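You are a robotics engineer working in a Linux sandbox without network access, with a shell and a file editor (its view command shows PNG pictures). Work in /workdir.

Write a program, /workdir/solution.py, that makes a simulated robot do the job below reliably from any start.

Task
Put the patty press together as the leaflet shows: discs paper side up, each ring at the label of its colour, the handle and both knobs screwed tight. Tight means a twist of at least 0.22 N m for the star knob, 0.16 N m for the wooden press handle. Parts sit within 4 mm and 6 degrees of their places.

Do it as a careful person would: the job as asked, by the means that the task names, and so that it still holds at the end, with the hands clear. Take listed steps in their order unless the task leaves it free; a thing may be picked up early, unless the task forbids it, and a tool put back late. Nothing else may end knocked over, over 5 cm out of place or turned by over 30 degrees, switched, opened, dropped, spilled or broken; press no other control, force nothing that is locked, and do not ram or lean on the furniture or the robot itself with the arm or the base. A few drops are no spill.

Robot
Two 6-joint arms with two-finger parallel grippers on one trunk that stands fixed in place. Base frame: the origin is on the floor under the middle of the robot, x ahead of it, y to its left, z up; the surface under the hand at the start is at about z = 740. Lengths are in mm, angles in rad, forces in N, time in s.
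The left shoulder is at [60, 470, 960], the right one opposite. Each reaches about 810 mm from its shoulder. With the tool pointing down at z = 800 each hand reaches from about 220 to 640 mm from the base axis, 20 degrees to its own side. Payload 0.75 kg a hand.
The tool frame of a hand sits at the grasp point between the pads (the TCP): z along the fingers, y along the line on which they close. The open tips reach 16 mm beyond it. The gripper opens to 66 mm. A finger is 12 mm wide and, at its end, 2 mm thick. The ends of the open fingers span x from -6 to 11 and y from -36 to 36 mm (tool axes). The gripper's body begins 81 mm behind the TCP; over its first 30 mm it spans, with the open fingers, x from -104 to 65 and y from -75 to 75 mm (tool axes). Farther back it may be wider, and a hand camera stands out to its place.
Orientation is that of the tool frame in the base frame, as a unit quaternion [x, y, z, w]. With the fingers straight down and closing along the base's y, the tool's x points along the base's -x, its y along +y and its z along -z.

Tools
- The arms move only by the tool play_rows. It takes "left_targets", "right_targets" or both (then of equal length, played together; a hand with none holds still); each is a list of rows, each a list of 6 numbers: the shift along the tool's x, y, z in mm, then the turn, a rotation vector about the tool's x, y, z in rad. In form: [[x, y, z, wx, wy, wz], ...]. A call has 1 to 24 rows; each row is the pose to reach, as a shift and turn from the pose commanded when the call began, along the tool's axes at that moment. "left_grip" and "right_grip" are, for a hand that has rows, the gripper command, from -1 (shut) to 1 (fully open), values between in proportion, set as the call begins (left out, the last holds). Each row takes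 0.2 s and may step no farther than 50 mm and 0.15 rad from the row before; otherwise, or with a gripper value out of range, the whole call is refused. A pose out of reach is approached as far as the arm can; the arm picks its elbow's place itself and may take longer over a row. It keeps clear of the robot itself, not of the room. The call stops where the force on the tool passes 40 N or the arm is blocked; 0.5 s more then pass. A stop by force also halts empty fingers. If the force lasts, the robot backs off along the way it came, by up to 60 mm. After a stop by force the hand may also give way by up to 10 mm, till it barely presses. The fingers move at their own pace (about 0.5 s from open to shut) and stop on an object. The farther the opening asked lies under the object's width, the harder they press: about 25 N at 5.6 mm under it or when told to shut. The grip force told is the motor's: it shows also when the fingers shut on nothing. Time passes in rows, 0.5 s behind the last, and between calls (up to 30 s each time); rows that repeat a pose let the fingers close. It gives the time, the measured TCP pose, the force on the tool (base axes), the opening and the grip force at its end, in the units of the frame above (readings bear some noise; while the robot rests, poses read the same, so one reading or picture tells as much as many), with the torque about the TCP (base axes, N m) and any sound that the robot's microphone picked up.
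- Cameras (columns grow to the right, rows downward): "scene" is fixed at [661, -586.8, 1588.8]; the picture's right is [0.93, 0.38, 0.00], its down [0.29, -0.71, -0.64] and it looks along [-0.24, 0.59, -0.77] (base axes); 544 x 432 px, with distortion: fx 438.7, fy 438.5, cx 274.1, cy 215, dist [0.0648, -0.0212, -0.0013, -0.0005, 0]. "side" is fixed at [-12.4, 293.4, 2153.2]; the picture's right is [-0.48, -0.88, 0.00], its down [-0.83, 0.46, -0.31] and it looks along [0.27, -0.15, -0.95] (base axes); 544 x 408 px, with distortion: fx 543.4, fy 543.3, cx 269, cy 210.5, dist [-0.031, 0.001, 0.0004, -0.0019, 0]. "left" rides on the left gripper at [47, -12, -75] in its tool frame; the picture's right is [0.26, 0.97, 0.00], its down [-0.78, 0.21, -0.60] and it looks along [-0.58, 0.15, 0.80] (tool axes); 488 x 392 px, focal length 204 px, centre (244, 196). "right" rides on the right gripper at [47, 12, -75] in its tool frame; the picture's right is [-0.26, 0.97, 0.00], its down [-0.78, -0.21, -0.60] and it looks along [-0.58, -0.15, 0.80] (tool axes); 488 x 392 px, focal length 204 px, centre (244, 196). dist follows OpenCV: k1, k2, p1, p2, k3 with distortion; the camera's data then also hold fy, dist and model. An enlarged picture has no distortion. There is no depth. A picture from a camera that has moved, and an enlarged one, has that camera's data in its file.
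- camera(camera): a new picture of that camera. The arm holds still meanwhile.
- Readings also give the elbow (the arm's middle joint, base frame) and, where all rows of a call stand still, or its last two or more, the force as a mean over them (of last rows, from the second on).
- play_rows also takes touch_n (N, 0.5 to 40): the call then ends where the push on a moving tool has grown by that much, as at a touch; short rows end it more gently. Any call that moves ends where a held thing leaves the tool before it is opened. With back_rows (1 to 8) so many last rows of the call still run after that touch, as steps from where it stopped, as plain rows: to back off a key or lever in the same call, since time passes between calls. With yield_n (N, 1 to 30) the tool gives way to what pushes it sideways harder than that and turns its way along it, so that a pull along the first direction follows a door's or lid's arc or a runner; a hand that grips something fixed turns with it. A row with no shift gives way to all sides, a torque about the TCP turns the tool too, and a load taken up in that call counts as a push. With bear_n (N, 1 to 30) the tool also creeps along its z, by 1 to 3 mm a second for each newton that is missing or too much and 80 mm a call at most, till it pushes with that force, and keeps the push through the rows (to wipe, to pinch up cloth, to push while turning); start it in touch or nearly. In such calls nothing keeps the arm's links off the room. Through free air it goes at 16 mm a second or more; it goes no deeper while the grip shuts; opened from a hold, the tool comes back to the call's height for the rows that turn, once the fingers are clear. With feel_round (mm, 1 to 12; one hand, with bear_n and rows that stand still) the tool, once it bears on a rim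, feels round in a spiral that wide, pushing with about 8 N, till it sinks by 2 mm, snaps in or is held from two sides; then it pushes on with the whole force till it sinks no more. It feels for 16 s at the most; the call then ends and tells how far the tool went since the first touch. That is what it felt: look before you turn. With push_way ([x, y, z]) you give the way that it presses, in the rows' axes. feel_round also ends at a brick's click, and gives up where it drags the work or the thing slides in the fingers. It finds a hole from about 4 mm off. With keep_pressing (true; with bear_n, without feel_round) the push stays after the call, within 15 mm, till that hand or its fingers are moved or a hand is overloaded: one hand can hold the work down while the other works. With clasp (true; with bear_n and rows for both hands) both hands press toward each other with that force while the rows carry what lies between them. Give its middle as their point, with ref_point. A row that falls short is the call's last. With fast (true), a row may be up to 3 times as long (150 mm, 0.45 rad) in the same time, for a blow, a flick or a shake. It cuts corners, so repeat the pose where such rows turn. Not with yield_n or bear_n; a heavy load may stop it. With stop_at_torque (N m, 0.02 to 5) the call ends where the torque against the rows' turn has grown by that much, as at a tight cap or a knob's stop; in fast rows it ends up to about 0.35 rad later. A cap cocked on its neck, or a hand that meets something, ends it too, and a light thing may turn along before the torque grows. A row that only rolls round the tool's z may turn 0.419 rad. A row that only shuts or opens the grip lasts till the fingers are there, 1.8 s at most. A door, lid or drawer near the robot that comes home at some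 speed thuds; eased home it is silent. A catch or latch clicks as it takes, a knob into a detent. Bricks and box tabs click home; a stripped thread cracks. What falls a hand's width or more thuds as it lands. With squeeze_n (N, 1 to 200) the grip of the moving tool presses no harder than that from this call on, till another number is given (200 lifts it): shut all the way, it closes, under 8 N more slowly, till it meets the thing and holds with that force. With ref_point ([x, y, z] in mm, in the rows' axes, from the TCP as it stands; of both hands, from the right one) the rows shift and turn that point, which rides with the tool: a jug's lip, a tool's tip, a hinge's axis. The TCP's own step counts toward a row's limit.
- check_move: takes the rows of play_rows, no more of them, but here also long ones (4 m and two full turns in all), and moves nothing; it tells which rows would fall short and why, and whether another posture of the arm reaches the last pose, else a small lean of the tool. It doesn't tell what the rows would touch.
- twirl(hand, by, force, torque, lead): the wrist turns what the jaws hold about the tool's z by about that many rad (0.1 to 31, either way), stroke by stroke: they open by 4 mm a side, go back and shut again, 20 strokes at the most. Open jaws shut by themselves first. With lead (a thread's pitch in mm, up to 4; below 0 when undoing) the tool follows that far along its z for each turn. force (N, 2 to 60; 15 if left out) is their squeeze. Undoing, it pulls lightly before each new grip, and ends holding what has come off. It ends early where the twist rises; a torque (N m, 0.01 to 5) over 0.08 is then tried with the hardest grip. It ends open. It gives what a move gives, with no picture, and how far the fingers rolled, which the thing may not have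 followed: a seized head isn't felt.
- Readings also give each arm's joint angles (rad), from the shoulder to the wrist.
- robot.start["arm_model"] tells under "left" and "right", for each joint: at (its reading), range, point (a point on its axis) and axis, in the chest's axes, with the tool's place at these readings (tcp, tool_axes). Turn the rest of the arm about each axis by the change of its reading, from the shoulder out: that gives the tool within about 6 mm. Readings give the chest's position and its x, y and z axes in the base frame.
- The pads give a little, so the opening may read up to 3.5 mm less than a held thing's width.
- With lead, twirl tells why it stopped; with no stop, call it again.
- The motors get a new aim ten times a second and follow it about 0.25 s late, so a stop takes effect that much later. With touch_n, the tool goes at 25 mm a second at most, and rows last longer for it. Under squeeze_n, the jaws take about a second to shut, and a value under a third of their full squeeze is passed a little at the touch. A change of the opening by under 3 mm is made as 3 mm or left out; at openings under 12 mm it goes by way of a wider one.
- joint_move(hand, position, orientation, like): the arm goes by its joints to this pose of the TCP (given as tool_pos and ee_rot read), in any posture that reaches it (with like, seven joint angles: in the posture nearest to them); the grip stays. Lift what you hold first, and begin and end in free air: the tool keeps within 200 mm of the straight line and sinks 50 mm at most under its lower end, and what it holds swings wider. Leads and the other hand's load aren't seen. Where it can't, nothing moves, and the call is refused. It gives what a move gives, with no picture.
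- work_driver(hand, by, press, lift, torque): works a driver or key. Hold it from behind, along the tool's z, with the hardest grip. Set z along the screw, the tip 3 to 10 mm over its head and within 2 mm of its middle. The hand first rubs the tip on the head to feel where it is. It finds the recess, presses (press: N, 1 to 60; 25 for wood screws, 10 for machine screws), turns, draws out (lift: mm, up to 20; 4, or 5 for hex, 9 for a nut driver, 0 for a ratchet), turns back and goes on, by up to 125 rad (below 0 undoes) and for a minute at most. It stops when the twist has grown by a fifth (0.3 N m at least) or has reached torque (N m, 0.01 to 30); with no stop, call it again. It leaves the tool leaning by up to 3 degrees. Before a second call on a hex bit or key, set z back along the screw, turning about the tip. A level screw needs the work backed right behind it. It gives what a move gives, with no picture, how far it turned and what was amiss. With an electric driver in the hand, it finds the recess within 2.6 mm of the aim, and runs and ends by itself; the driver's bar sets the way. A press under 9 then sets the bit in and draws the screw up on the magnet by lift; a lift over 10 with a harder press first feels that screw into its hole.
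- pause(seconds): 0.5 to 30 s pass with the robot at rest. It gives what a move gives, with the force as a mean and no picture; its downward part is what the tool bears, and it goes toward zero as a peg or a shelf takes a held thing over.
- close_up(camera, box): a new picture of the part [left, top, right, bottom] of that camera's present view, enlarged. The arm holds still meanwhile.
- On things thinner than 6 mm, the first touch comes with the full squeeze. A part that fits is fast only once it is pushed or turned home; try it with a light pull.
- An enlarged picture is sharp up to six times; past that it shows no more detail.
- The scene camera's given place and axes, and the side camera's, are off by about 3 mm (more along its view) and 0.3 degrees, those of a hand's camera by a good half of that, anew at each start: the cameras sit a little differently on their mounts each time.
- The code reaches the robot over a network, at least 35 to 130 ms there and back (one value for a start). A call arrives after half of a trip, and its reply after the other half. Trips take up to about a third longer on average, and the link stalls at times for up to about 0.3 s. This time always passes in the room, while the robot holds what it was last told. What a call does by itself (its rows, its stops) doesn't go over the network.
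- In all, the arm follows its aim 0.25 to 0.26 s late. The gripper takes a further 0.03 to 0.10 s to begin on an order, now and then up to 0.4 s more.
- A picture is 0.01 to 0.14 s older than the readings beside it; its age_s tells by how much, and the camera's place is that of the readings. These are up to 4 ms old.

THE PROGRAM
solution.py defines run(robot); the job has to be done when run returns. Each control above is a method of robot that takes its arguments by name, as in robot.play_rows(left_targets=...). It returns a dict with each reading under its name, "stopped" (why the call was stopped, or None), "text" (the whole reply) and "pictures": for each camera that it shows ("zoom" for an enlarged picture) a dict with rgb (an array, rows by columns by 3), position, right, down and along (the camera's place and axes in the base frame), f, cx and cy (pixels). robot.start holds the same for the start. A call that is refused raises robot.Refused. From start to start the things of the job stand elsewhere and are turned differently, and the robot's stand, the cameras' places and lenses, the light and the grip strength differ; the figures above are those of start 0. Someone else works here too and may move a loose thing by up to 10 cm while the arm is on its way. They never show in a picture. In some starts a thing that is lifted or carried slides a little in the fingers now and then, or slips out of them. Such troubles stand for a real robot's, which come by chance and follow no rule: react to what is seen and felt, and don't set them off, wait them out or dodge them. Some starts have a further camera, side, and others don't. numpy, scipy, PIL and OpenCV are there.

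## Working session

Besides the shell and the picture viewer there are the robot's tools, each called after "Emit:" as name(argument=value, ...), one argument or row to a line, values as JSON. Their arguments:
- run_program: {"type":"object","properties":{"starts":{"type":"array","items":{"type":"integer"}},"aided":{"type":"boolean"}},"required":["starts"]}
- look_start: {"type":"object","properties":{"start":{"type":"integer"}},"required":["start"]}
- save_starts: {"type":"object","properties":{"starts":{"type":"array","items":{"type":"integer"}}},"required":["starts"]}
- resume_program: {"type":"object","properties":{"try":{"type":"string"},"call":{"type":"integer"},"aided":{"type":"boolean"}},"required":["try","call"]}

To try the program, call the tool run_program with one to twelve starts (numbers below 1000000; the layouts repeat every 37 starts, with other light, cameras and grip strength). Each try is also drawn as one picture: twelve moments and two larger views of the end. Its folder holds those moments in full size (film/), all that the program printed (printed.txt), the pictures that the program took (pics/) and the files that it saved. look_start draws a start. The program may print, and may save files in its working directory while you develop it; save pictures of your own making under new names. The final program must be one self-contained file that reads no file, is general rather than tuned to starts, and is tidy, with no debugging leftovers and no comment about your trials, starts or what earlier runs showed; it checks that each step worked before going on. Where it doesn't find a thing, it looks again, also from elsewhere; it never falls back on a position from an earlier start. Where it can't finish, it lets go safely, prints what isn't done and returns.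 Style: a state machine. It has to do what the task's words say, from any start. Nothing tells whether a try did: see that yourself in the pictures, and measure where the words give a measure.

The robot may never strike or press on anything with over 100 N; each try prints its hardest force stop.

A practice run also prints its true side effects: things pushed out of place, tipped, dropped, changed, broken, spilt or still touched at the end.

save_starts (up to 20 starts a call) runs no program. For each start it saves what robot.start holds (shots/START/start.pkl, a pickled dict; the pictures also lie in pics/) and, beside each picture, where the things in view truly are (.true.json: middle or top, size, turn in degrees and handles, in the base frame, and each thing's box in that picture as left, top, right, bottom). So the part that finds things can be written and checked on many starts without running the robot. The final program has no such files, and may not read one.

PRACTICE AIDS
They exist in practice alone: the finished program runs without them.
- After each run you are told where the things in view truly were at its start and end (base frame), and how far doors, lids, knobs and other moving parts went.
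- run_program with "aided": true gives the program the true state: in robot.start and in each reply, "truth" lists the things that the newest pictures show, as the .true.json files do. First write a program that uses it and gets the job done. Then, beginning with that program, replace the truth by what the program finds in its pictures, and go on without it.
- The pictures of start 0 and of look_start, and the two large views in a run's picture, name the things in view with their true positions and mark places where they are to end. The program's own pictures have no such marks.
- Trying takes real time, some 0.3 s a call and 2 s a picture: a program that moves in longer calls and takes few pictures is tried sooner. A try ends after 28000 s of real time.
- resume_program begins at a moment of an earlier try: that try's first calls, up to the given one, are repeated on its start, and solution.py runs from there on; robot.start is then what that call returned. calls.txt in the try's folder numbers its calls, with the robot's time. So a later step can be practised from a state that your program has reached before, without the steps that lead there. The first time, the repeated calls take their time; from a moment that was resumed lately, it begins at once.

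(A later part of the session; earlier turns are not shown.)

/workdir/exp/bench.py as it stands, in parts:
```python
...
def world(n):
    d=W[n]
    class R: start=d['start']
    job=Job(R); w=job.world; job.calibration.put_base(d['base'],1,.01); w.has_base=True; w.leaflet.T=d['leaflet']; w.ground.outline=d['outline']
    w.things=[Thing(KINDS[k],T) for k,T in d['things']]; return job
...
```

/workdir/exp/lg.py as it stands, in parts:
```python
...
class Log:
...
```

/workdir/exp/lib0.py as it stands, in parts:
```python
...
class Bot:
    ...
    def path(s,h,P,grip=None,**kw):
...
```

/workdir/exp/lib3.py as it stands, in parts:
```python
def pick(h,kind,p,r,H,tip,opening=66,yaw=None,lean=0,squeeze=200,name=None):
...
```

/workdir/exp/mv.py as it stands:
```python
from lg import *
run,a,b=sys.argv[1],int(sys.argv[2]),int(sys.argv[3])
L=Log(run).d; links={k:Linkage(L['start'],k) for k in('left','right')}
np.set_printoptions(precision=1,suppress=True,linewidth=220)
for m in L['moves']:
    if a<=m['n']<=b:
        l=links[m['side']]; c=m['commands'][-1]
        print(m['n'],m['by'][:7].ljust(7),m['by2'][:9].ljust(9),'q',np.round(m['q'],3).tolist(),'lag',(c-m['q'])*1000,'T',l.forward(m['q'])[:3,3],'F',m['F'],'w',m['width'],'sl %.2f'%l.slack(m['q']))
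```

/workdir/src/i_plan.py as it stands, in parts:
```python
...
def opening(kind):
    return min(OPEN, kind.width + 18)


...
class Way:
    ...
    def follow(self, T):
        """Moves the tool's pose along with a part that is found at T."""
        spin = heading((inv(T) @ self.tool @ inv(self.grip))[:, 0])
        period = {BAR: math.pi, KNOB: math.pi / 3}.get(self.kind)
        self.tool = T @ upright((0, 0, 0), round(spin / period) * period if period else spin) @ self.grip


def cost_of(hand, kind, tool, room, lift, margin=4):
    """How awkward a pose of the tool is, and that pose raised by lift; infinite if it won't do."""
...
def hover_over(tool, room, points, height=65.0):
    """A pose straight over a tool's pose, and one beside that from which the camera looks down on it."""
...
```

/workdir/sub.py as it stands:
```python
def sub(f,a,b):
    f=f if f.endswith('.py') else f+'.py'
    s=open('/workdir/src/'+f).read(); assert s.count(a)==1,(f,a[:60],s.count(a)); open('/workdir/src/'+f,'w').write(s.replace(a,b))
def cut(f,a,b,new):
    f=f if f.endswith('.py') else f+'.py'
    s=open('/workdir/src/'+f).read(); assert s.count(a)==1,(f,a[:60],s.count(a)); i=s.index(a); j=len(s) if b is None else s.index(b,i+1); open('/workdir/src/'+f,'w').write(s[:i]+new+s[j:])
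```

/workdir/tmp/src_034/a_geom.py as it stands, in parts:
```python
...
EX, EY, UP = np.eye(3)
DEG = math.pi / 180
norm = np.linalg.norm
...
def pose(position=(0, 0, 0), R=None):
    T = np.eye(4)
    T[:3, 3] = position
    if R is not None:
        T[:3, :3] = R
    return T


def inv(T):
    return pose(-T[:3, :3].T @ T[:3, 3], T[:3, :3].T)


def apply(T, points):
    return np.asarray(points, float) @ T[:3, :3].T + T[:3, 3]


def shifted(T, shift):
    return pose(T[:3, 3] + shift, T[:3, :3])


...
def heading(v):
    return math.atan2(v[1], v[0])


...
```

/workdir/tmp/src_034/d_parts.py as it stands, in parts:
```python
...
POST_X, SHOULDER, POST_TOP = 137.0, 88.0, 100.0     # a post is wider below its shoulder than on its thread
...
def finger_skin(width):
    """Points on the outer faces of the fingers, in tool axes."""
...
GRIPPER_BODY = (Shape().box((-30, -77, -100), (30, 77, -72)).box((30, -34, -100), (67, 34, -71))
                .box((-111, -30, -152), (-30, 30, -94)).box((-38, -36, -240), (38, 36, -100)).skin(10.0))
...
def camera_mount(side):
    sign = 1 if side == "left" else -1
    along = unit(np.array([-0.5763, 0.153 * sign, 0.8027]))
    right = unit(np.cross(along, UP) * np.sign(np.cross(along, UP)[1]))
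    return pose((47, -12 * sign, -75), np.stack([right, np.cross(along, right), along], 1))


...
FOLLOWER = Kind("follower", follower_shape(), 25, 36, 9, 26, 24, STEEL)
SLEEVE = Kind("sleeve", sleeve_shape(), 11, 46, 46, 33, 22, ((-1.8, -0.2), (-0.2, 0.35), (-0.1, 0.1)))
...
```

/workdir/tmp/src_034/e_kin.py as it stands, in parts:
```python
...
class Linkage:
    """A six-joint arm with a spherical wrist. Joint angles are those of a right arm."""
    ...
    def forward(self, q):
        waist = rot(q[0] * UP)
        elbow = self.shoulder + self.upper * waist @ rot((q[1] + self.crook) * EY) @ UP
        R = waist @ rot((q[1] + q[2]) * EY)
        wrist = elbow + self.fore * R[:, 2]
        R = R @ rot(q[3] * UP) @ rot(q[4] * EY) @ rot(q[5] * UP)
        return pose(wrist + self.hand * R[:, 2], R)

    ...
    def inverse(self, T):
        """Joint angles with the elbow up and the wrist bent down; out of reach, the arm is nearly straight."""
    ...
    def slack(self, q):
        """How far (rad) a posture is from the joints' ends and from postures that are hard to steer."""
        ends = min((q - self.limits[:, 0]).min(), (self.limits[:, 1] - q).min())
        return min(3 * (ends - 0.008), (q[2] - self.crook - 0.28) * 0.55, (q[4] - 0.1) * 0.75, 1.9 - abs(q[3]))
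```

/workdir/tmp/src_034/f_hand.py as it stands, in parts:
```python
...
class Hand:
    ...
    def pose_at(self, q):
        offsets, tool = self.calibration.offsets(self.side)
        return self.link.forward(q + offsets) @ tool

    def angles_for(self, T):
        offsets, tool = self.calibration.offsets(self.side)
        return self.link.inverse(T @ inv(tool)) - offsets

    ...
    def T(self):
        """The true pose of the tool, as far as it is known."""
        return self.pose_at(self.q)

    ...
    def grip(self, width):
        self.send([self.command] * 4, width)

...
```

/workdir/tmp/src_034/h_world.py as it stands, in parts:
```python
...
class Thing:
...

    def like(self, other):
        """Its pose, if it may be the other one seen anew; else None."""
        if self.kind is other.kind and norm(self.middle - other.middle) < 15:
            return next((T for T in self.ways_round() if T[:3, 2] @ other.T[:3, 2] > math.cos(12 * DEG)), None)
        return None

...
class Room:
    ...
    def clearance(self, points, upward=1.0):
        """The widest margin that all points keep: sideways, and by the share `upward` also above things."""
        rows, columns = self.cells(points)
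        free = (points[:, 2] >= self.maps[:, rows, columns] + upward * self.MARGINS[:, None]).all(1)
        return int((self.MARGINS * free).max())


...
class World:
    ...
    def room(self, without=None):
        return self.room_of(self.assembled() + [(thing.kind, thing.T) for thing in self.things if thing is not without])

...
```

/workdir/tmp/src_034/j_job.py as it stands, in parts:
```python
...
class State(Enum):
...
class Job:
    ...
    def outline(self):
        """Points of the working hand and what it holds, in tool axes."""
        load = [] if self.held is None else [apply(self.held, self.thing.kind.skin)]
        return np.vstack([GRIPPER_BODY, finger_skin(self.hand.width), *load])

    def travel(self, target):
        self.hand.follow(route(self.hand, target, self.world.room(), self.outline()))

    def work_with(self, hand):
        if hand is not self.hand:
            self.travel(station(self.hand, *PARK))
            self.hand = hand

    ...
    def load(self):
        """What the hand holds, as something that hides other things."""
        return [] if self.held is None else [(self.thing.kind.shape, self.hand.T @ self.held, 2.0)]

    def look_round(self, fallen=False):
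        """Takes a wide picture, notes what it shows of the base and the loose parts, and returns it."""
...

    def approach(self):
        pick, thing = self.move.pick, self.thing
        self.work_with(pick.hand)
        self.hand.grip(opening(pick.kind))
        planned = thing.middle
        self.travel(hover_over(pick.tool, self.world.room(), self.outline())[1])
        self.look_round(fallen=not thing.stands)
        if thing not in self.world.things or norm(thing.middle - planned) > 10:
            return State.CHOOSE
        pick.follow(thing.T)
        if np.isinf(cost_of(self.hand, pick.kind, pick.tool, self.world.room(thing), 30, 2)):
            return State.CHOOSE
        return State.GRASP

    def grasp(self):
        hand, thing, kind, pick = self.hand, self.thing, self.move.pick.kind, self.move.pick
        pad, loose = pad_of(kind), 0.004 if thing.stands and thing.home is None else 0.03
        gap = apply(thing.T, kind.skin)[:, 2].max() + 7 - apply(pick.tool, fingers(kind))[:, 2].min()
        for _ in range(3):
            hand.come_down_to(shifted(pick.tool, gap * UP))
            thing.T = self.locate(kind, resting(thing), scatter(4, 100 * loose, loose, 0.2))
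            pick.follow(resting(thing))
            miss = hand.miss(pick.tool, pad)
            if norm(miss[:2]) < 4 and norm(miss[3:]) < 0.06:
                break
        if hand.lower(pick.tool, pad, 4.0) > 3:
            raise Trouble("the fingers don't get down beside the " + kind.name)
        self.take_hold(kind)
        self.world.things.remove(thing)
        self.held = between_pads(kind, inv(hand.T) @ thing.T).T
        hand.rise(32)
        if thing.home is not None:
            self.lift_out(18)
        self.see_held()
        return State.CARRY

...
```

View /workdir/runs/035_start154/film.png

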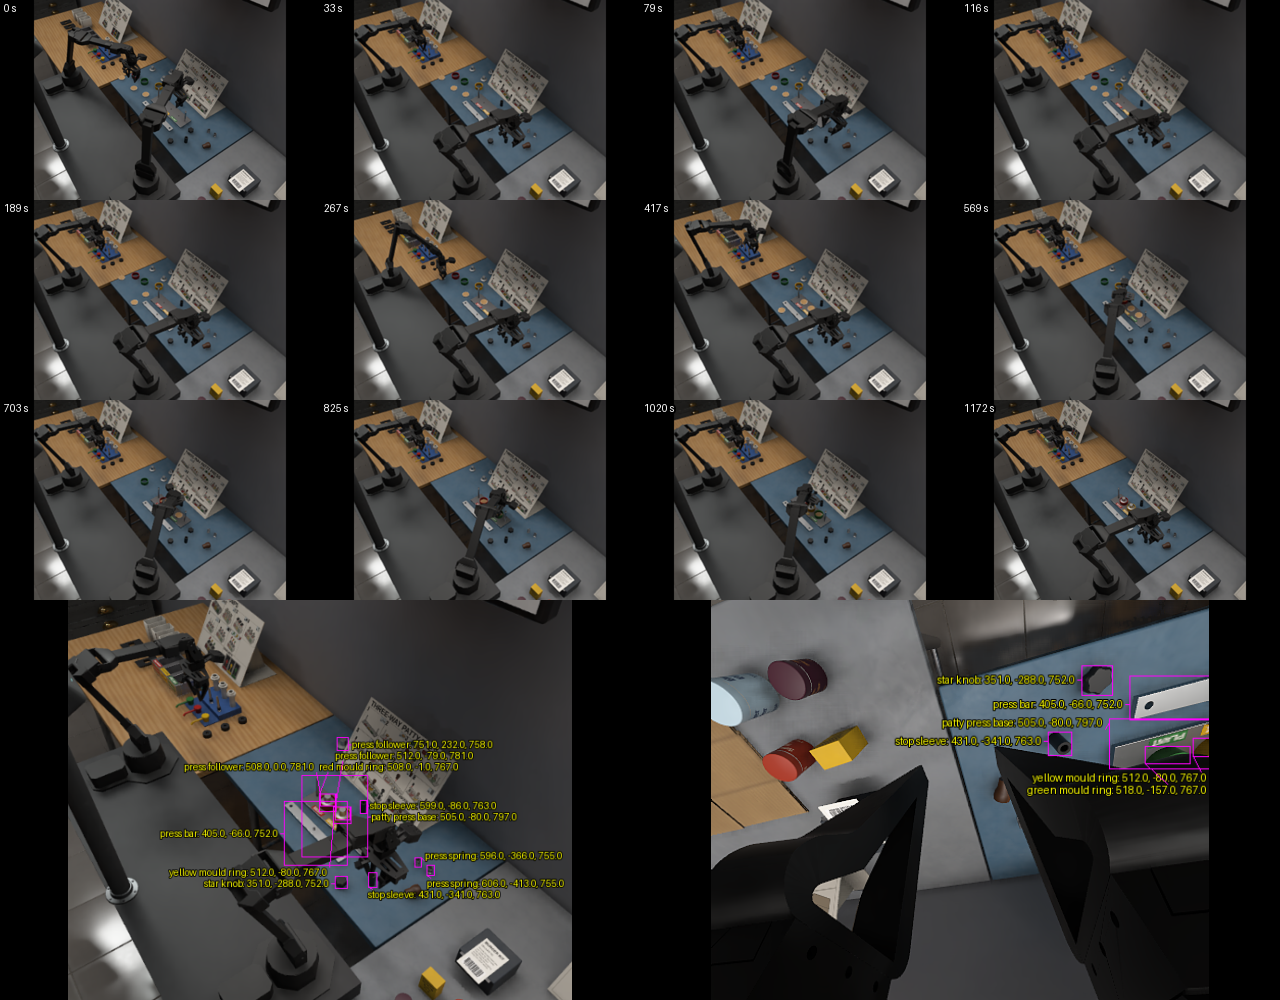

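```bash
cd /workdir && sed -n 425,462p runs/035_start154/notes.txt | cut -c1-150; cat > exp/d154.py <<'E'
from lg import *
np.set_printoptions(precision=2,suppress=True,linewidth=160)
L=Log('035_start154'); ns=sorted(L.d['snaps']); 
for n in [n for n in ns if n>960]:
    name,d=pickle.loads(L.d['snaps'][n])
    if name!='choose' or not d['move']: continue
    job=L.job(n); pick=job.move.pick; th=[t for t in job.world.things if t.kind is FOLLOWER]
    if not th or job.thing not in th: continue
    th=job.thing; old=pick.cost; pick.follow(th.T); h=pick.hand; room=job.world.room(th)
    print(n,th.middle,'lean',pick.lean,'head %.0f'%(heading(pick.tool[:,2])/DEG),'cost %.1f -> %.1f'%(old,cost_of(h,FOLLOWER,pick.tool,room,30,2)),'q',h.q,'slack %.2f'%h.link.slack(h.angles_for(pick.tool)),room.clearance(apply(pick.tool,GRIPPER_BODY)))
E
./py exp/d154.py; ./py exp/mv.py 035_start154 1003 1011; grep -c "approach" runs/03[235]*/notes.txt | head -0; python3 - <<'E'
import glob,re
for f in sorted(glob.glob('/workdir/runs/03[235]_*/notes.txt')):
    st=re.findall(r'^\[\d+\] (\w+) (.*?) t=',open(f).read(),re.M)
    back=[a[1] for a,b in zip(st,st[1:]) if a[0]=='approach' and b[0]=='choose']
    if back: print(f[14:-10],back)
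E
```

```text
   fit156 track_base base sup 0.00 n 0 [0. 0. 0. 0. 0. 0.]
[975] choose follower at  t=1046 cpu=118 real=1116
   plan follower left 52  6.4 2.1 [759.8 236.4 758. ] [482. 152. 740.]
[975] approach follower at  t=1046 cpu=120 real=1119
   fit157 track_base base sup 0.00 n 0 [0. 0. 0. 0. 0. 0.]
[979] choose follower at  t=1054 cpu=122 real=1126
   plan follower left 56  7.7 2.5 [759.4 225.2 758. ] [382. 132. 740.]
[979] approach follower at  t=1054 cpu=125 real=1130
   fit158 track_base base sup 0.00 n 0 [0. 0. 0. 0. 0. 0.]
[983] choose follower at  t=1063 cpu=127 real=1136
   plan follower left 52  5.2 2.1 [758.6 236.5 758. ] [482. 152. 740.]
[983] approach follower at  t=1063 cpu=129 real=1139
   fit159 track_base base sup 0.00 n 0 [0. 0. 0. 0. 0. 0.]
[987] choose follower at  t=1071 cpu=131 real=1146
   plan follower left 56  7.7 2.5 [759.3 225.  758. ] [382. 132. 740.]
[987] approach follower at  t=1071 cpu=133 real=1149
   fit160 track_base base sup 0.00 n 0 [0. 0. 0. 0. 0. 0.]
[991] choose follower at  t=1080 cpu=135 real=1157
   plan follower left 52  5.9 2.1 [759.1 236.  758. ] [482. 152. 740.]
[991] approach follower at  t=1080 cpu=138 real=1159
   fit161 track_base base sup 0.00 n 0 [0. 0. 0. 0. 0. 0.]
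[995] choose follower at  t=1088 cpu=140 real=1168
   plan follower left 56  7.8 2.5 [759.5 225.3 758. ] [382. 132. 740.]
[995] approach follower at  t=1088 cpu=142 real=1170
   fit162 track_base base sup 0.00 n 0 [0. 0. 0. 0. 0. 0.]
[999] choose follower at  t=1096 cpu=144 real=1178
   plan follower left 52  5.5 2.1 [758.8 236.2 758. ] [482. 152. 740.]
[999] approach follower at  t=1096 cpu=146 real=1180
   fit163 track_base base sup 0.00 n 0 [0. 0. 0. 0. 0. 0.]
[1003] choose follower at  t=1104 cpu=148 real=1187
   plan follower left 56  7.6 2.5 [759.1 225.2 758. ] [382. 132. 740.]
[1003] approach follower at  t=1104 cpu=151 real=1190
   fit164 track_base base sup 0.00 n 0 [0. 0. 0. 0. 0. 0.]
[1007] choose follower at  t=1113 cpu=153 real=1197
   plan follower left 52  6.0 2.1 [759.2 236.  758. ] [482. 152. 740.]
[1007] approach follower at  t=1113 cpu=155 real=1199
   fit165 track_base base sup 0.00 n 0 [0. 0. 0. 0. 0. 0.]
[1011] choose follower at  t=1121 cpu=157 real=1206
975 [759.77 236.43 758.  ] lean 56 head -25 cost 6.3 -> 6.6 q [-0.31  0.86  1.3  -1.4   0.17  1.58] slack 0.08 14
979 [759.38 225.2  758.  ] lean 52 head -20 cost 6.4 -> 8.4 q [-0.32  0.86  1.23 -0.2   0.21  0.32] slack 0.05 14
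983 [758.6 236.5 758. ] lean 56 head -15 cost 7.7 -> 7.2 q [-0.38  0.84  1.28  1.33  0.15 -1.28] slack 0.07 14
987 [759.27 225.03 758.  ] lean 52 head -20 cost 5.2 -> 8.4 q [-0.32  0.85  1.23 -0.15  0.21  0.28] slack 0.05 14
991 [759.07 236.01 758.  ] lean 56 head -15 cost 7.7 -> 7.1 q [-0.38  0.84  1.28  1.32  0.15 -1.27] slack 0.07 14
995 [759.5  225.31 758.  ] lean 52 head -20 cost 5.9 -> 8.5 q [-0.32  0.86  1.23 -0.14  0.21  0.27] slack 0.05 14
999 [758.76 236.17 758.  ] lean 56 head -15 cost 7.8 -> 7.2 q [-0.38  0.84  1.28  1.3   0.15 -1.26] slack 0.07 14
1003 [759.12 225.19 758.  ] lean 52 head -20 cost 5.5 -> 8.2 q [-0.32  0.85  1.23 -0.16  0.21  0.29] slack 0.05 14
1007 [759.18 235.99 758.  ] lean 56 head -15 cost 7.6 -> 7.0 q [-0.38  0.84  1.29  1.34  0.15 -1.29] slack 0.07 14
1011 [759.26 225.04 758.  ] lean 52 head -20 cost 6.0 -> 8.4 q [-0.32  0.85  1.24 -0.15  0.21  0.27] slack 0.05 14
1015 [758.58 236.51 758.  ] lean 56 head -15 cost 7.7 -> 7.2 q [-0.38  0.84  1.28  1.28  0.15 -1.24] slack 0.07 14
1019 [759.16 225.14 758.  ] lean 52 head -20 cost 5.2 -> 8.2 q [-0.32  0.85  1.23 -0.13  0.21  0.25] slack 0.05 14
1023 [758.73 236.01 758.  ] lean 56 head -15 cost 7.5 -> 7.1 q [-0.38  0.84  1.28  1.26  0.15 -1.22] slack 0.07 14
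1027 [759.48 225.3  758.  ] lean 52 head -20 cost 5.5 -> 8.5 q [-0.32  0.85  1.23 -0.15  0.21  0.27] slack 0.05 14
1031 [759.53 235.81 758.  ] lean 56 head -15 cost 7.8 -> 6.9 q [-0.38  0.86  1.28  1.3   0.15 -1.26] slack 0.07 14
1003 grip    approach  q [-0.32, 0.854, 1.229, -0.171, 0.211, 0.293] lag [ -0.3 -23.7  -7.    8.6  -4.8  -9. ] T [700.4 250.7 833.7] F [-1.5 -0.2 -1.2] w 41.7 sl 0.08
1004 follow  travel    q [-0.38, 0.841, 1.288, 1.312, 0.15, -1.271] lag [  1.  -29.7  -8.4  13.8  -2.2  -8.8] T [703.6 244.2 845.9] F [ 4.7 -2.  -4.8] w 41.7 sl 0.04
1005 anchor  follow    q [-0.379, 0.84, 1.289, 1.337, 0.15, -1.295] lag [ -0.8 -24.4  -8.5 -23.6  -1.7  24. ] T [704.1 244.7 846.7] F [ 2.7 -0.6 -1.7] w 41.7 sl 0.04
1007 grip    approach  q [-0.38, 0.84, 1.288, 1.339, 0.15, -1.295] lag [ -0.3 -23.8  -8.  -25.6  -1.6  24.1] T [704.2 244.3 847.4] F [ 1.3 -0.4 -1.1] w 41.7 sl 0.04
1008 follow  travel    q [-0.322, 0.853, 1.237, -0.147, 0.204, 0.271] lag [  3.4  -6.6 -21.6 -22.9   0.4  19.6] T [699.  250.8 831.7] F [-13.8   3.5   2.4] w 41.7 sl 0.08
1009 anchor  follow    q [-0.322, 0.853, 1.236, -0.148, 0.206, 0.272] lag [  0.  -24.9  -6.4   0.8  -6.5  -1. ] T [699.2 250.6 832. ] F [-0.5  0.3 -1. ] w 41.7 sl 0.08
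1011 grip    approach  q [-0.321, 0.852, 1.236, -0.154, 0.206, 0.276] lag [ -0.5 -23.6  -6.2   6.7  -6.4  -5. ] T [699.5 250.6 833.1] F [-0.8 -0.7 -0.8] w 41.7 sl 0.08
032_start21 ['bar']
032_start23 ['follower at ']
032_start29 ['follower at ']
032_start31 ['disc at the ']
033_start29 ['follower at ']
033_start57 ['follower at ']
035_start110 ['follower at ']
035_start148 ['spring on th']
035_start152 ['handle']
035_start154 ['green ring', 'follower at ', 'follower at ', 'follower at ', 'follower at ', 'follower at ', 'follower at ', 'follower at ', 'follower at ', 'follower at ', 'follower at ', 'follower at ', 'follower at ', 'follower at ', 'follower at ', 'follower at ']
035_start156 ['yellow ring']
```

```bash
cd /workdir && grep -n -A22 "choose bar" runs/035_start36/notes.txt | cut -c1-170 | head -40; python3 - <<'E'
import re
s=open('/workdir/runs/035_start36/notes.txt').read()
print(re.findall(r'\[(\d+)\] (\w+) bar',s))
E
cat > exp/d36.py <<'E'
from lg import *
import json
np.set_printoptions(precision=2,suppress=True,linewidth=160)
L=Log('035_start36'); n=[n for n,s in L.d['snaps'].items() if pickle.loads(s)[0]=='insert' and pickle.loads(s)[1]['thing'][0]=='bar'][0]
job=L.job(n); h=job.hand; room=job.world.room(); print(h.side,h.T,h.q)
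for name in ('1071_right','1159_right'):
    d=json.load(open(f'runs/034_start36/pics/{name}.json')); C=pose(d['position'],np.array([d['right'],d['down'],d['along']]).T); T=C@inv(camera_mount('right'))
    print(name,T[:3,3],'z',T[:3,2],'y',T[:3,1])
    for dz in (0,20,40,50,60,70):
        q=h.link.inverse(shifted(T,-dz*UP)); P=h.pose_at(q); print('   ',dz,q,'slack %.2f'%h.link.slack(q),room.clearance(apply(P,GRIPPER_BODY)),room.clearance(apply(P,finger_skin(8))))
print(POST_TOP,SHOULDER)
E
./py exp/d36.py
```

```text
467:[1052] choose bar t=1086 cpu=92 real=1221
468-   plan handle right -40  2.6 2.1 [ 561.2 -343.9  756.3] None
469-[1052] approach handle t=1086 cpu=93 real=1222
470-   fit166 track_base base sup 0.00 n 0 [0. 0. 0. 0. 0. 0.]
471-[1056] grasp handle t=1095 cpu=95 real=1230
472-      come_down_to 6 calls [-0.1  0.  -0.7 -0.1  0.  -0. ]
473-   fit167 locate handle sup 0.77 n 47 [-1.5  0.8 -0.2  0.1  0.5  0.1]
474-      at [ 586.5 -353.2  752.7] [338.4  43.8  -1.3] 
475-      lower 12 calls [ 0.5  0.1  1.  -0.4 -0.2 -0.1] [326.   12.1   2.7] 0.9 1.0 1.3 0.1 0.5 0.6 1.4 1.5 1.9 0.5 
476-   fit168 see_held handle sup 0.82 n 21 [-0.6  0.   0.2 -0.4 -0.1 -0.3]
477-      held [-22.4  -0.   32.6] w 33.6 
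478-[1081] carry handle t=1116 cpu=95 real=1248
479-   fit169 see_held handle sup 0.85 n 22 [ 0.1 -0.2  0.1 -0.   0.1 -0. ]
480-      held [-22.3   0.   32.7] w 33.6 
481-   fit170 track_base base sup 0.98 n 156 [-0.1  0.2  0.6  0.  -0.1  0. ]
482-      base  | held 
483-[1087] insert handle t=1130 cpu=96 real=1265
484-      come_down_to 3 calls [-0.2 -1.4 -1.9  0.   0.1 -0.4]
485-   fit171 see_held handle sup 0.82 n 21 [-0.1 -0.2 -0.1 -0.  -0.1 -0. ]
486-      held [-22.4   0.1  32.6] w 33.6 
487-   fit172 track_base base sup 0.98 n 188 [-0.2  0.   0.   0.   0.  -0. ]
488-      base  | held 
489-   fit173 track_stud bar sup 1.00 n 126 [0.8 0.8 0.  0.  0.  0. ]
[('990', 'approach'), ('995', 'grasp'), ('1013', 'carry'), ('1017', 'insert'), ('1050', 'verify'), ('1052', 'choose')]
right [[ -0.7   -0.66   0.28 478.97]
 [ -0.61   0.75   0.24 -34.68]
 [ -0.37  -0.    -0.93 928.45]
 [  0.     0.     0.     1.  ]] [ 0.81  0.67  1.04 -0.02  1.05  0.11]
1071_right [476.61 -33.58 890.67] z [ 0.29  0.26 -0.92] y [-0.64  0.77  0.01]
    0 [ 0.82  0.69  1.15 -0.04  0.91  0.14] slack 0.37 22 22
    20 [ 0.82  0.71  1.18 -0.05  0.86  0.15] slack 0.38 22 22
    40 [ 0.82  0.74  1.2  -0.05  0.81  0.15] slack 0.40 22 22
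    50 [ 0.82  0.75  1.21 -0.05  0.79  0.15] slack 0.40 22 22
    60 [ 0.82  0.77  1.21 -0.05  0.76  0.15] slack 0.41 22 14
    70 [ 0.82  0.78  1.22 -0.05  0.74  0.16] slack 0.41 22 4
1159_right [479.32 -31.47 888.26] z [ 0.12  0.21 -0.97] y [-0.82  0.57  0.02]
    0 [ 0.79  0.83  0.86  0.07  1.21 -0.19] slack 0.21 22 22
    20 [ 0.79  0.84  0.9   0.07  1.16 -0.19] slack 0.23 22 22
    40 [ 0.79  0.86  0.93  0.07  1.11 -0.19] slack 0.25 22 22
    50 [ 0.79  0.88  0.95  0.07  1.08 -0.2 ] slack 0.26 22 22
    60 [ 0.79  0.89  0.96  0.07  1.06 -0.2 ] slack 0.26 22 8
    70 [ 0.79  0.9   0.97  0.08  1.04 -0.2 ] slack 0.27 22 2
100.0 88.0
```

```bash
cd /workdir && ./py exp/mv.py 035_start36 1017 1050 | cut -c1-200; sed -n '/\[1017\]/,/\[1050\]/p' runs/035_start36/notes.txt; cat > exp/barins.py <<'E'
from lg import *
import glob,os
for run in [os.path.basename(r) for a in sys.argv[1:] for r in sorted(glob.glob('runs/'+a+'*'))]:
    d=pickle.load(open(f'runs/{run}/log.pkl','rb')); links={k:Linkage(d['start'],k) for k in('left','right')}
    M=[m for m in d['moves'] if m['tag']=='insert bar' and m['by2']=='steer']
    if M: print(run,' '.join('%.0f/%.0f'%(links[m['side']].forward(m['q'])[2,3]-links[m['side']].forward(M[-1]['q'])[2,3],m['F'][2]) for m in M[-14:]))
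E
./py exp/barins.py 033 035
```

```text
1017 anchor  glide     q [0.81, 0.675, 1.048, -0.021, 1.049, 0.11] lag [ 1.5 -8.9 -7.4 -1.1 -4.   5.7] T [478.2 -35.8 925.2] F [2.  1.3 2.4] w 6.9 sl 0.31
1018 anchor  glide     q [0.819, 0.685, 1.077, -0.037, 1.004, 0.136] lag [  1.2 -13.9  -7.   -2.5  -4.2   6.2] T [476.9 -33.  912.3] F [1.4 2.8 1.1] w 6.9 sl 0.33
1019 anchor  glide     q [0.819, 0.695, 1.09, -0.037, 0.981, 0.136] lag [  1.5 -15.1   3.2  -3.6 -13.9   8.5] T [477.4 -32.6 902.9] F [2.4 2.3 2.1] w 6.9 sl 0.34
1020 anchor  glide     q [0.819, 0.707, 1.11, -0.037, 0.949, 0.136] lag [  1.3 -15.8   3.2  -5.  -12.8  10.7] T [477.2 -32.4 890.9] F [2.1 1.9 1.7] w 6.9 sl 0.35
1023 anchor  steer     q [0.819, 0.707, 1.115, -0.044, 0.941, 0.148] lag [  1.2 -14.    1.7   1.7 -15.7   1.5] T [478.  -33.1 889.2] F [0.5 1.2 1.8] w 6.9 sl 0.35
1024 anchor  steer     q [0.819, 0.712, 1.116, -0.044, 0.933, 0.145] lag [  2.2 -16.7   4.7   1.7 -17.2  -3. ] T [478.8 -32.3 886.5] F [0.9 0.9 1.2] w 6.9 sl 0.35
1025 anchor  steer     q [0.82, 0.714, 1.119, -0.044, 0.927, 0.145] lag [  1.6 -16.3   4.5   1.6 -17.4  -3.3] T [478.2 -31.7 884.7] F [2.1 1.7 2.2] w 6.9 sl 0.35
1026 anchor  steer     q [0.821, 0.716, 1.121, -0.044, 0.923, 0.145] lag [  1.1 -16.3   5.6   1.  -18.8  -3.3] T [478.  -31.4 883. ] F [2.3 2.1 1.3] w 6.9 sl 0.35
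1027 anchor  steer     q [0.821, 0.719, 1.122, -0.044, 0.92, 0.145] lag [  1.  -17.1   7.6   0.4 -20.7  -3.4] T [478.  -31.3 881.1] F [2.  2.8 1.9] w 6.9 sl 0.36
1028 anchor  steer     q [0.821, 0.721, 1.124, -0.044, 0.916, 0.145] lag [  1.1 -17.1   8.3  -0.2 -21.5  -3.4] T [478.  -31.3 879.3] F [1.4 0.9 2.2] w 6.9 sl 0.36
1029 anchor  steer     q [0.821, 0.723, 1.132, -0.044, 0.908, 0.145] lag [  1.1 -17.1   3.   -0.9 -17.8  -3.4] T [477.4 -31.9 875.6] F [2.8 2.5 1.3] w 6.9 sl 0.36
1030 anchor  steer     q [0.82, 0.724, 1.146, -0.044, 0.885, 0.145] lag [ -2.7 -15.3  -7.2  -1.4  -3.6  -3.4] T [477.9 -31.7 872.1] F [3.4 3.9 1.9] w 6.9 sl 0.37
1031 anchor  steer     q [0.819, 0.724, 1.147, -0.044, 0.881, 0.145] lag [ -2.2 -12.4  -6.1  -1.8  -4.5  -3.3] T [478.6 -31.8 872.2] F [0.7 1.5 1.3] w 6.9 sl 0.37
1032 anchor  steer     q [0.819, 0.726, 1.152, -0.045, 0.878, 0.145] lag [ -1.8 -12.1  -8.2  -0.8  -4.   -3.3] T [478.4 -32.7 869.7] F [-3.6 -5.5 -2. ] w 6.9 sl 0.37
1033 anchor  steer     q [0.819, 0.728, 1.152, -0.047, 0.878, 0.145] lag [ -2.2 -12.7  -6.3   1.2  -9.7   3.9] T [478.2 -33.  867.9] F [-3.1 -3.3  0.6] w 6.9 sl 0.37
1034 anchor  steer     q [0.819, 0.743, 1.156, -0.047, 0.859, 0.145] lag [ -1.8 -15.    1.4  -0.2 -14.8   6.1] T [478.9 -32.3 858.8] F [2.7 1.3 1. ] w 6.9 sl 0.37
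1035 anchor  steer     q [0.818, 0.756, 1.166, -0.045, 0.834, 0.148] lag [ -1.6 -14.3   2.3  -3.7 -13.9   5.3] T [479.  -31.8 849.6] F [1.1 1.8 1.6] w 6.9 sl 0.38
1036 anchor  steer     q [0.818, 0.77, 1.175, -0.045, 0.81, 0.152] lag [ -0.7 -15.2   2.1  -4.9 -13.1   3.5] T [479.3 -32.1 839.1] F [1.1 2.1 2.1] w 6.9 sl 0.38
1037 anchor  steer     q [0.817, 0.783, 1.182, -0.045, 0.791, 0.154] lag [ -0.2 -13.9   2.5  -6.6 -14.4   3.5] T [479.4 -32.2 830.8] F [1.4 0.8 4. ] w 6.9 sl 0.39
1038 anchor  steer     q [0.817, 0.782, 1.183, -0.045, 0.789, 0.154] lag [ -0.1 -11.5   2.6  -6.8 -15.8   3.8] T [479.5 -32.2 830.7] F [0.4 0.4 6.2] w 6.9 sl 0.39
1039 anchor  steer     q [0.817, 0.782, 1.183, -0.045, 0.789, 0.154] lag [  0.   -9.3   3.8  -7.  -19.1   4.1] T [479.5 -32.2 830.7] F [-1.5  0.4  8.1] w 6.9 sl 0.39
1040 anchor  steer     q [0.817, 0.783, 1.184, -0.045, 0.787, 0.154] lag [  0.   -7.2   4.4  -7.1 -20.7   4.5] T [479.7 -32.1 830.6] F [-2.1 -1.6  9.9] w 6.9 sl 0.39
1041 anchor  insert    q [0.818, 0.782, 1.182, -0.047, 0.791, 0.155] lag [ -1.1 -22.7  -6.2   1.7  -6.9  -1.1] T [479.1 -32.1 830.7] F [-6.3 -6.1 -2.8] w 6.9 sl 0.39
1042 grip    let_go    q [0.818, 0.782, 1.182, -0.051, 0.791, 0.157] lag [ -1.5 -22.7  -6.1   5.6  -6.7  -3.1] T [479.4 -32.3 830.8] F [ 0.5 -0.6 -0.4] w 30.0 sl 0.39
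1043 anchor  glide     q [0.818, 0.782, 1.18, -0.049, 0.794, 0.157] lag [ -1.6 -37.3  -9.6   6.4  -6.1  -5.7] T [479.2 -32.1 831.3] F [ 6.3  4.9 -4.1] w 30.0 sl 0.39
1044 anchor  glide     q [0.818, 0.763, 1.173, -0.047, 0.824, 0.157] lag [ -1.6 -40.7 -15.6   7.    1.3  -9.4] T [478.6 -32.6 843.9] F [ 0.8  1.2 -6.9] w 30.0 sl 0.38
1045 anchor  glide     q [0.819, 0.74, 1.159, -0.045, 0.86, 0.154] lag [ -1.9 -39.4 -19.3   7.4   3.9  -9.9] T [478.2 -32.6 859.7] F [ 1.1  0.3 -6.1] w 30.0 sl 0.38
1046 anchor  glide     q [0.818, 0.722, 1.134, -0.037, 0.904, 0.141] lag [ -1.4 -40.8 -15.3   1.7   0.1  -0.4] T [478.  -31.8 876.2] F [-0.1  1.1 -6.7] w 30.0 sl 0.36
1047 anchor  glide     q [0.819, 0.707, 1.105, -0.037, 0.948, 0.14] lag [ -1.9 -42.  -12.1   3.6  -2.2  -2.9] T [478.2 -31.4 892.7] F [-0.6  0.5 -6.7] w 30.0 sl 0.35
1048 anchor  glide     q [0.819, 0.703, 1.105, -0.037, 0.944, 0.138] lag [  0.1 -38.4  -1.6  -2.1  -5.6   4.3] T [478.9 -30.8 895.1] F [15.7 16.7 -1.4] w 30.0 sl 0.35
1049 anchor  glide     q [0.819, 0.658, 1.189, -0.037, 0.904, 0.138] lag [  3.2 -38.4  -2.5  -5.4  -2.2  11. ] T [470.9 -39.  894.7] F [14.7 15.2 -2.1] w 30.0 sl 0.39
[1017] insert bar t=1060 cpu=92 real=1175
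      come_down_to 4 calls [ 0.5  0.   3.2  0.4 -0.3 -0.3]
   fit162 see_held bar sup 0.98 n 175 [ 0.2  0.1 -0.5 -0.2  0.7  0.1]
      held [ 7.8  0.2 30. ] w 6.9 
   fit163 track_base base sup 0.99 n 288 [ 0.4  0.3  0.3 -0.1 -0.1  0. ]
      base  | held 
      lower 11 calls [ 0.1  1.   0.1  0.5 -0.4 -0.2] [ 1.  -0.3 83.9] 1.5 0.8 0.1 0.5 0.6 0.6 1.0 0.6 0.5 0.6 1.0 
      lower 7 calls [-1.2 -0.4 -0.6  0.  -0.5  0.1] [-0.2  1.2 46.6]  
[1050] verify bar t=1086 cpu=92 real=1219
033_start26 52/1 49/1 47/1 45/2 43/1 41/0 39/1 37/0 29/2 18/2 8/2 0/3 0/6 0/8
033_start30 54/0 52/-0 49/0 46/-1 45/1 45/1 42/-0 40/0 39/2 37/1 28/1 17/2 8/2 0/2
033_start31 54/-0 52/1 51/1 49/0 48/1 46/1 44/2 42/2 40/2 36/0 28/3 18/1 8/1 0/2
033_start49 46/2 44/2 42/2 39/-2 38/-1 29/1 19/1 9/1 0/3 0/4 0/5 0/7 0/6 0/10
033_start52 46/2 44/0 42/1 40/1 38/0 29/2 20/2 9/1 1/4 1/7 1/10 1/11 1/14 0/14
033_start53 53/2 51/1 49/2 47/1 45/2 43/1 41/0 39/2 38/1 28/2 18/2 8/1 0/2 0/5
033_start57 43/1 42/2 40/1 38/1 36/1 26/0 16/1 6/2 0/4 0/7 0/8 0/10 0/12 0/13
033_start58 55/-0 54/1 54/2 48/-1 47/1 46/2 43/1 41/0 39/-0 36/1 29/0 19/2 10/1 0/3
033_start61 45/0 42/1 41/1 39/0 37/-0 27/0 18/1 8/1 1/2 0/8 0/10 0/10 0/13 0/15
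033_start64 44/1 41/1 40/1 38/2 37/3 27/1 17/2 7/2 0/3 0/6 0/8 0/8 0/11 0/12
033_start65 54/-1 51/0 50/-0 49/1 47/2 46/1 44/2 40/-1 39/-0 38/1 28/1 18/1 8/1 0/1
035_start110 44/2 42/2 40/2 38/2 36/2 27/2 16/1 7/2 0/4 0/6 0/8 0/10 -0/13 0/14
035_start148 50/-0 47/1 45/-0 42/-3 42/2 40/-1 39/1 39/2 37/2 27/1 17/2 7/1 0/2 0/4
035_start149 49/1 47/2 46/1 42/-1 40/1 38/-0 38/1 29/2 19/1 9/1 0/4 0/6 0/9 0/11
035_start150 45/1 43/2 41/3 38/2 35/-1 27/2 17/2 7/0 1/2 0/6 0/7 0/9 -0/11 0/13
035_start152 52/0 49/2 49/1 48/2 45/0 42/-1 42/2 40/2 38/2 37/2 26/2 17/2 6/2 0/2
035_start153 48/-1 47/1 46/1 45/1 40/-4 38/-1 32/2 21/1 12/2 1/1 0/3 0/5 0/6 0/11
035_start156 55/2 53/0 51/2 49/0 47/0 45/1 43/2 42/3 39/2 38/2 28/1 18/1 8/2 0/3
035_start158 52/-6 50/-2 50/-1 50/-0 50/-0 46/1 44/1 41/0 39/1 36/0 28/1 19/2 8/1 0/1
035_start161 54/-1 52/2 49/1 49/1 46/1 44/0 43/1 41/2 39/2 38/2 27/2 18/0 8/2 0/4
035_start36 51/2 49/2 45/1 42/2 42/1 39/-2 37/1 28/1 19/2 9/2 0/4 0/6 0/8 0/10
035_start73 44/2 41/1 40/1 38/2 36/2 27/2 17/2 7/2 0/5 0/4 0/8 0/9 0/11 0/12
```

```bash
cd /workdir && cat > tmp/ed.py <<'E'
from sub import *
cut('j_job','''    def approach(self):''','''    def grasp(self):''','''    def approach(self):
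        """Keeps to the plan if the part is found again near its place; else plans anew, rather with another lean."""
        pick, planned, world = self.move.pick, self.thing, self.world
        self.work_with(pick.hand)
        self.hand.grip(opening(pick.kind))
        self.travel(hover_over(pick.tool, world.room(), self.outline())[1])
        self.look_round(fallen=not planned.stands)
        near = [thing for thing in world.things if thing.like(planned, 25) is not None]
        if near:
            self.thing = thing = min(near, key=lambda thing: norm(thing.middle - planned.middle))
            thing.T = thing.like(planned, 25)
            pick.follow(thing.T)
            if np.isfinite(cost_of(self.hand, pick.kind, pick.tool, world.room(thing), 30, 2)):
                return State.GRASP
        self.hand.failures[pick.lean] += 1
        return State.CHOOSE

''')
sub('h_world','''    def like(self, other):''','''    def like(self, other, within=15):''')
sub('h_world','''norm(self.middle - other.middle) < 15:''','''norm(self.middle - other.middle) < within:''')
E
cat sub.py; ./py tmp/ed.py; grep -n -A22 "def approach" src/j_job.py
cat > exp/x154.py <<'E'
STOP=lambda job,name:job.slot is not None and job.slot.kind is SLEEVE
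_run=run
def run(robot):
    if abs(robot.start['clock']-1072)<6 and robot.start['right_gripper_width']<12:
        print(robot.start['text']); return
    _run(robot)
E
./mk resume 035_start154 975 exp/x154.py; grep -E "^(975|1031) " runs/035_start154/calls.txt runs/034_start36/calls.txt
```

```text
def sub(f,a,b):
    f=f if f.endswith('.py') else f+'.py'
    s=open('/workdir/src/'+f).read(); assert s.count(a)==1,(f,a[:60],s.count(a)); open('/workdir/src/'+f,'w').write(s.replace(a,b))
def cut(f,a,b,new):
    f=f if f.endswith('.py') else f+'.py'
    s=open('/workdir/src/'+f).read(); assert s.count(a)==1,(f,a[:60],s.count(a)); i=s.index(a); j=len(s) if b is None else s.index(b,i+1); open('/workdir/src/'+f,'w').write(s[:i]+new+s[j:])
305:    def approach(self):
306-        """Keeps to the plan if the part is found again near its place; else plans anew, rather with another lean."""
307-        pick, planned, world = self.move.pick, self.thing, self.world
308-        self.work_with(pick.hand)
309-        self.hand.grip(opening(pick.kind))
310-        self.travel(hover_over(pick.tool, world.room(), self.outline())[1])
311-        self.look_round(fallen=not planned.stands)
312-        near = [thing for thing in world.things if thing.like(planned, 25) is not None]
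313-        if near:
314-            self.thing = thing = min(near, key=lambda thing: norm(thing.middle - planned.middle))
315-            thing.T = thing.like(planned, 25)
316-            pick.follow(thing.T)
317-            if np.isfinite(cost_of(self.hand, pick.kind, pick.tool, world.room(thing), 30, 2)):
318-                return State.GRASP
319-        self.hand.failures[pick.lean] += 1
320-        return State.CHOOSE
321-
322-    def grasp(self):
323-        hand, thing, kind, pick = self.hand, self.thing, self.move.pick.kind, self.move.pick
324-        pad, loose = pad_of(kind), 0.004 if thing.stands and thing.home is None else 0.03
325-        gap = apply(thing.T, kind.skin)[:, 2].max() + 7 - apply(pick.tool, fingers(kind))[:, 2].min()
326-        for _ in range(3):
327-            hand.come_down_to(shifted(pick.tool, gap * UP))
runs/035_start154/calls.txt:975 1045.9 s camera
runs/035_start154/calls.txt:1031 1161.8 s camera
runs/034_start36/calls.txt:975 1024.6 s joint_move
runs/034_start36/calls.txt:1031 1071.6 s joint_move
```

Emit:
resume_program(
  try="035_start154",
  call=975,
  aided=false,
)

```text
start 154: the program ran to its end; ended at 1209 s after 162 calls; force stops 0; side effects: none; picture: runs/036_start154/film.png
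truly, at the start (base frame, mm): patty press base middle [505.0, -80.0, 797.0], turned -86.0 degrees; lifter disc middle [452.0, 145.0, 744.0], turned 170.0 degrees; red mould ring middle [495.0, 355.0, 753.0], turned -72.0 degrees; press follower middle [751.0, 232.0, 758.0], turned 134.0 degrees; lifter disc middle [416.0, 251.0, 744.0], turned 63.0 degrees; yellow mould ring middle [574.0, 153.0, 753.0], turned -101.0 degrees; press follower middle [655.0, 202.0, 758.0], turned 167.0 degrees; lifter disc middle [401.0, 403.0, 744.0], turned 126.0 degrees; green mould ring middle [517.0, 260.0, 753.0], turned -81.0 degrees; press follower middle [650.0, 350.0, 758.0], turned -112.0 degrees; press bar middle [405.0, -66.0, 752.0], turned -89.0 degrees; stop sleeve middle [599.0, -86.0, 763.0], turned 132.0 degrees; press spring middle [606.0, -413.0, 755.0], turned -132.0 degrees; stop sleeve middle [431.0, -341.0, 763.0], turned -121.0 degrees; press spring middle [596.0, -366.0, 755.0], turned 31.0 degrees; star knob middle [351.0, -288.0, 752.0], turned 9.0 degrees
truly, at the end (base frame, mm): patty press base middle [505.0, -80.0, 797.0], turned -86.0 degrees; lifter disc middle [518.0, -158.0, 758.0], turned 110.0 degrees; red mould ring middle [508.0, -1.0, 767.0], turned -117.0 degrees; press follower middle [520.0, -157.0, 781.0], turned -119.0 degrees; lifter disc middle [508.0, -1.0, 758.0], turned 19.0 degrees; yellow mould ring middle [512.0, -80.0, 767.0], turned -25.0 degrees; press follower middle [512.0, -79.0, 781.0], turned -72.0 degrees; lifter disc middle [513.0, -79.0, 758.0], turned 171.0 degrees; green mould ring middle [519.0, -157.0, 767.0], turned -128.0 degrees; press follower middle [508.0, 0.0, 781.0], turned -157.0 degrees; press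 bar middle [405.0, -66.0, 752.0], turned -89.0 degrees; stop sleeve middle [599.0, -86.0, 763.0], turned 132.0 degrees; press spring middle [606.0, -413.0, 755.0], turned -132.0 degrees; stop sleeve middle [431.0, -341.0, 763.0], turned -121.0 degrees; press spring middle [596.0, -366.0, 755.0], turned 31.0 degrees; star knob middle [351.0, -288.0, 752.0], turned 9.0 degrees
calls 1137 cpu 18 done 9
```

Emit:
resume_program(
  try="034_start36",
  call=1031,
  aided=false,
)

```text
start 36: the program ran to its end; ended at 1072 s after 0 calls; force stops 0; side effects: press bar is still touched; picture: runs/037_start36/film.png
truly, at the start (base frame, mm): patty press base middle [473.0, -29.0, 797.0], turned -80.0 degrees; lifter disc middle [343.0, 224.0, 744.0], turned -12.0 degrees; red mould ring middle [410.0, 413.0, 753.0], turned -10.0 degrees; press follower middle [673.0, 386.0, 758.0], turned -35.0 degrees; lifter disc middle [328.0, 327.0, 744.0], turned -125.0 degrees; yellow mould ring middle [462.0, 214.0, 753.0], turned -63.0 degrees; press follower middle [537.0, 299.0, 758.0], turned -81.0 degrees; lifter disc middle [307.0, 412.0, 744.0], turned 110.0 degrees; green mould ring middle [428.0, 322.0, 753.0], turned -98.0 degrees; press follower middle [518.0, 430.0, 758.0], turned 132.0 degrees; press bar middle [363.0, -20.0, 752.0], turned -91.0 degrees; stop sleeve middle [587.0, -229.0, 763.0], turned 169.0 degrees; press spring middle [392.0, -346.0, 755.0], turned -170.0 degrees; stop sleeve middle [276.0, -292.0, 763.0], turned -115.0 degrees; press spring middle [354.0, -286.0, 755.0], turned -149.0 degrees; star knob middle [334.0, -213.0, 752.0], turned 99.0 degrees
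truly, at the end (base frame, mm): patty press base middle [473.0, -29.0, 797.0], turned -80.0 degrees; lifter disc middle [466.0, 50.0, 758.0], turned -88.0 degrees; red mould ring middle [466.0, 50.0, 767.0], turned 80.0 degrees; press follower middle [495.0, -103.0, 781.0], turned -5.0 degrees; lifter disc middle [481.0, -27.0, 758.0], turned 116.0 degrees; yellow mould ring middle [481.0, -27.0, 767.0], turned -33.0 degrees; press follower middle [481.0, -27.0, 781.0], turned -6.0 degrees; lifter disc middle [494.0, -104.0, 758.0], turned 81.0 degrees; green mould ring middle [495.0, -104.0, 767.0], turned 172.0 degrees; press follower middle [466.0, 51.0, 781.0], turned -64.0 degrees; press bar middle [481.0, -26.0, 812.0], turned -80.0 degrees; stop sleeve middle [506.0, -161.0, 777.0], turned 169.0 degrees; press spring middle [392.0, -346.0, 755.0], turned -170.0 degrees; stop sleeve middle [456.0, 108.0, 777.0], turned -24.0 degrees; press spring middle [354.0, -286.0, 755.0], turned -149.0 degrees; star knob middle [334.0, -213.0, 752.0], turned 99.0 degrees
clock: 1071.6
left_tool_pos: [309.6, 483.7, 1024.0]
left_ee_rot: [-0.023, 0.999, 0.022, 0.01]
left_ft_force: [-0.1, -0.5, 0.1]
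left_wrist_torque: [0.02, 0.02, 0.0]
left_gripper_width: 33.5
left_grasp_force: 0.0
left_joint angles: [-0.019, -0.365, 0.0, 2.061, -0.044, 1.426, 0.033]
left_elbow: [8.9, 468.9, 1262.0]
right_tool_pos: [479.3, -32.1, 830.1]
right_ee_rot: [-0.329, 0.921, 0.076, 0.193]
right_ft_force: [-1.4, -2.2, 11.2]
right_wrist_torque: [-0.3, 0.48, -0.06]
right_gripper_width: 6.9
right_grasp_force: 32.8
right_joint angles: [0.82, 0.77, 0.0, 1.216, -0.061, 0.742, 0.169]
right_elbow: [232.0, -285.9, 1134.1]
chest position: [-0.3, 0.1, 960.1]
chest axes: [[1.0, 0.0, 0.0003], [0.0, 1.0, 0.0002], [-0.0003, -0.0002, 1.0]]
```

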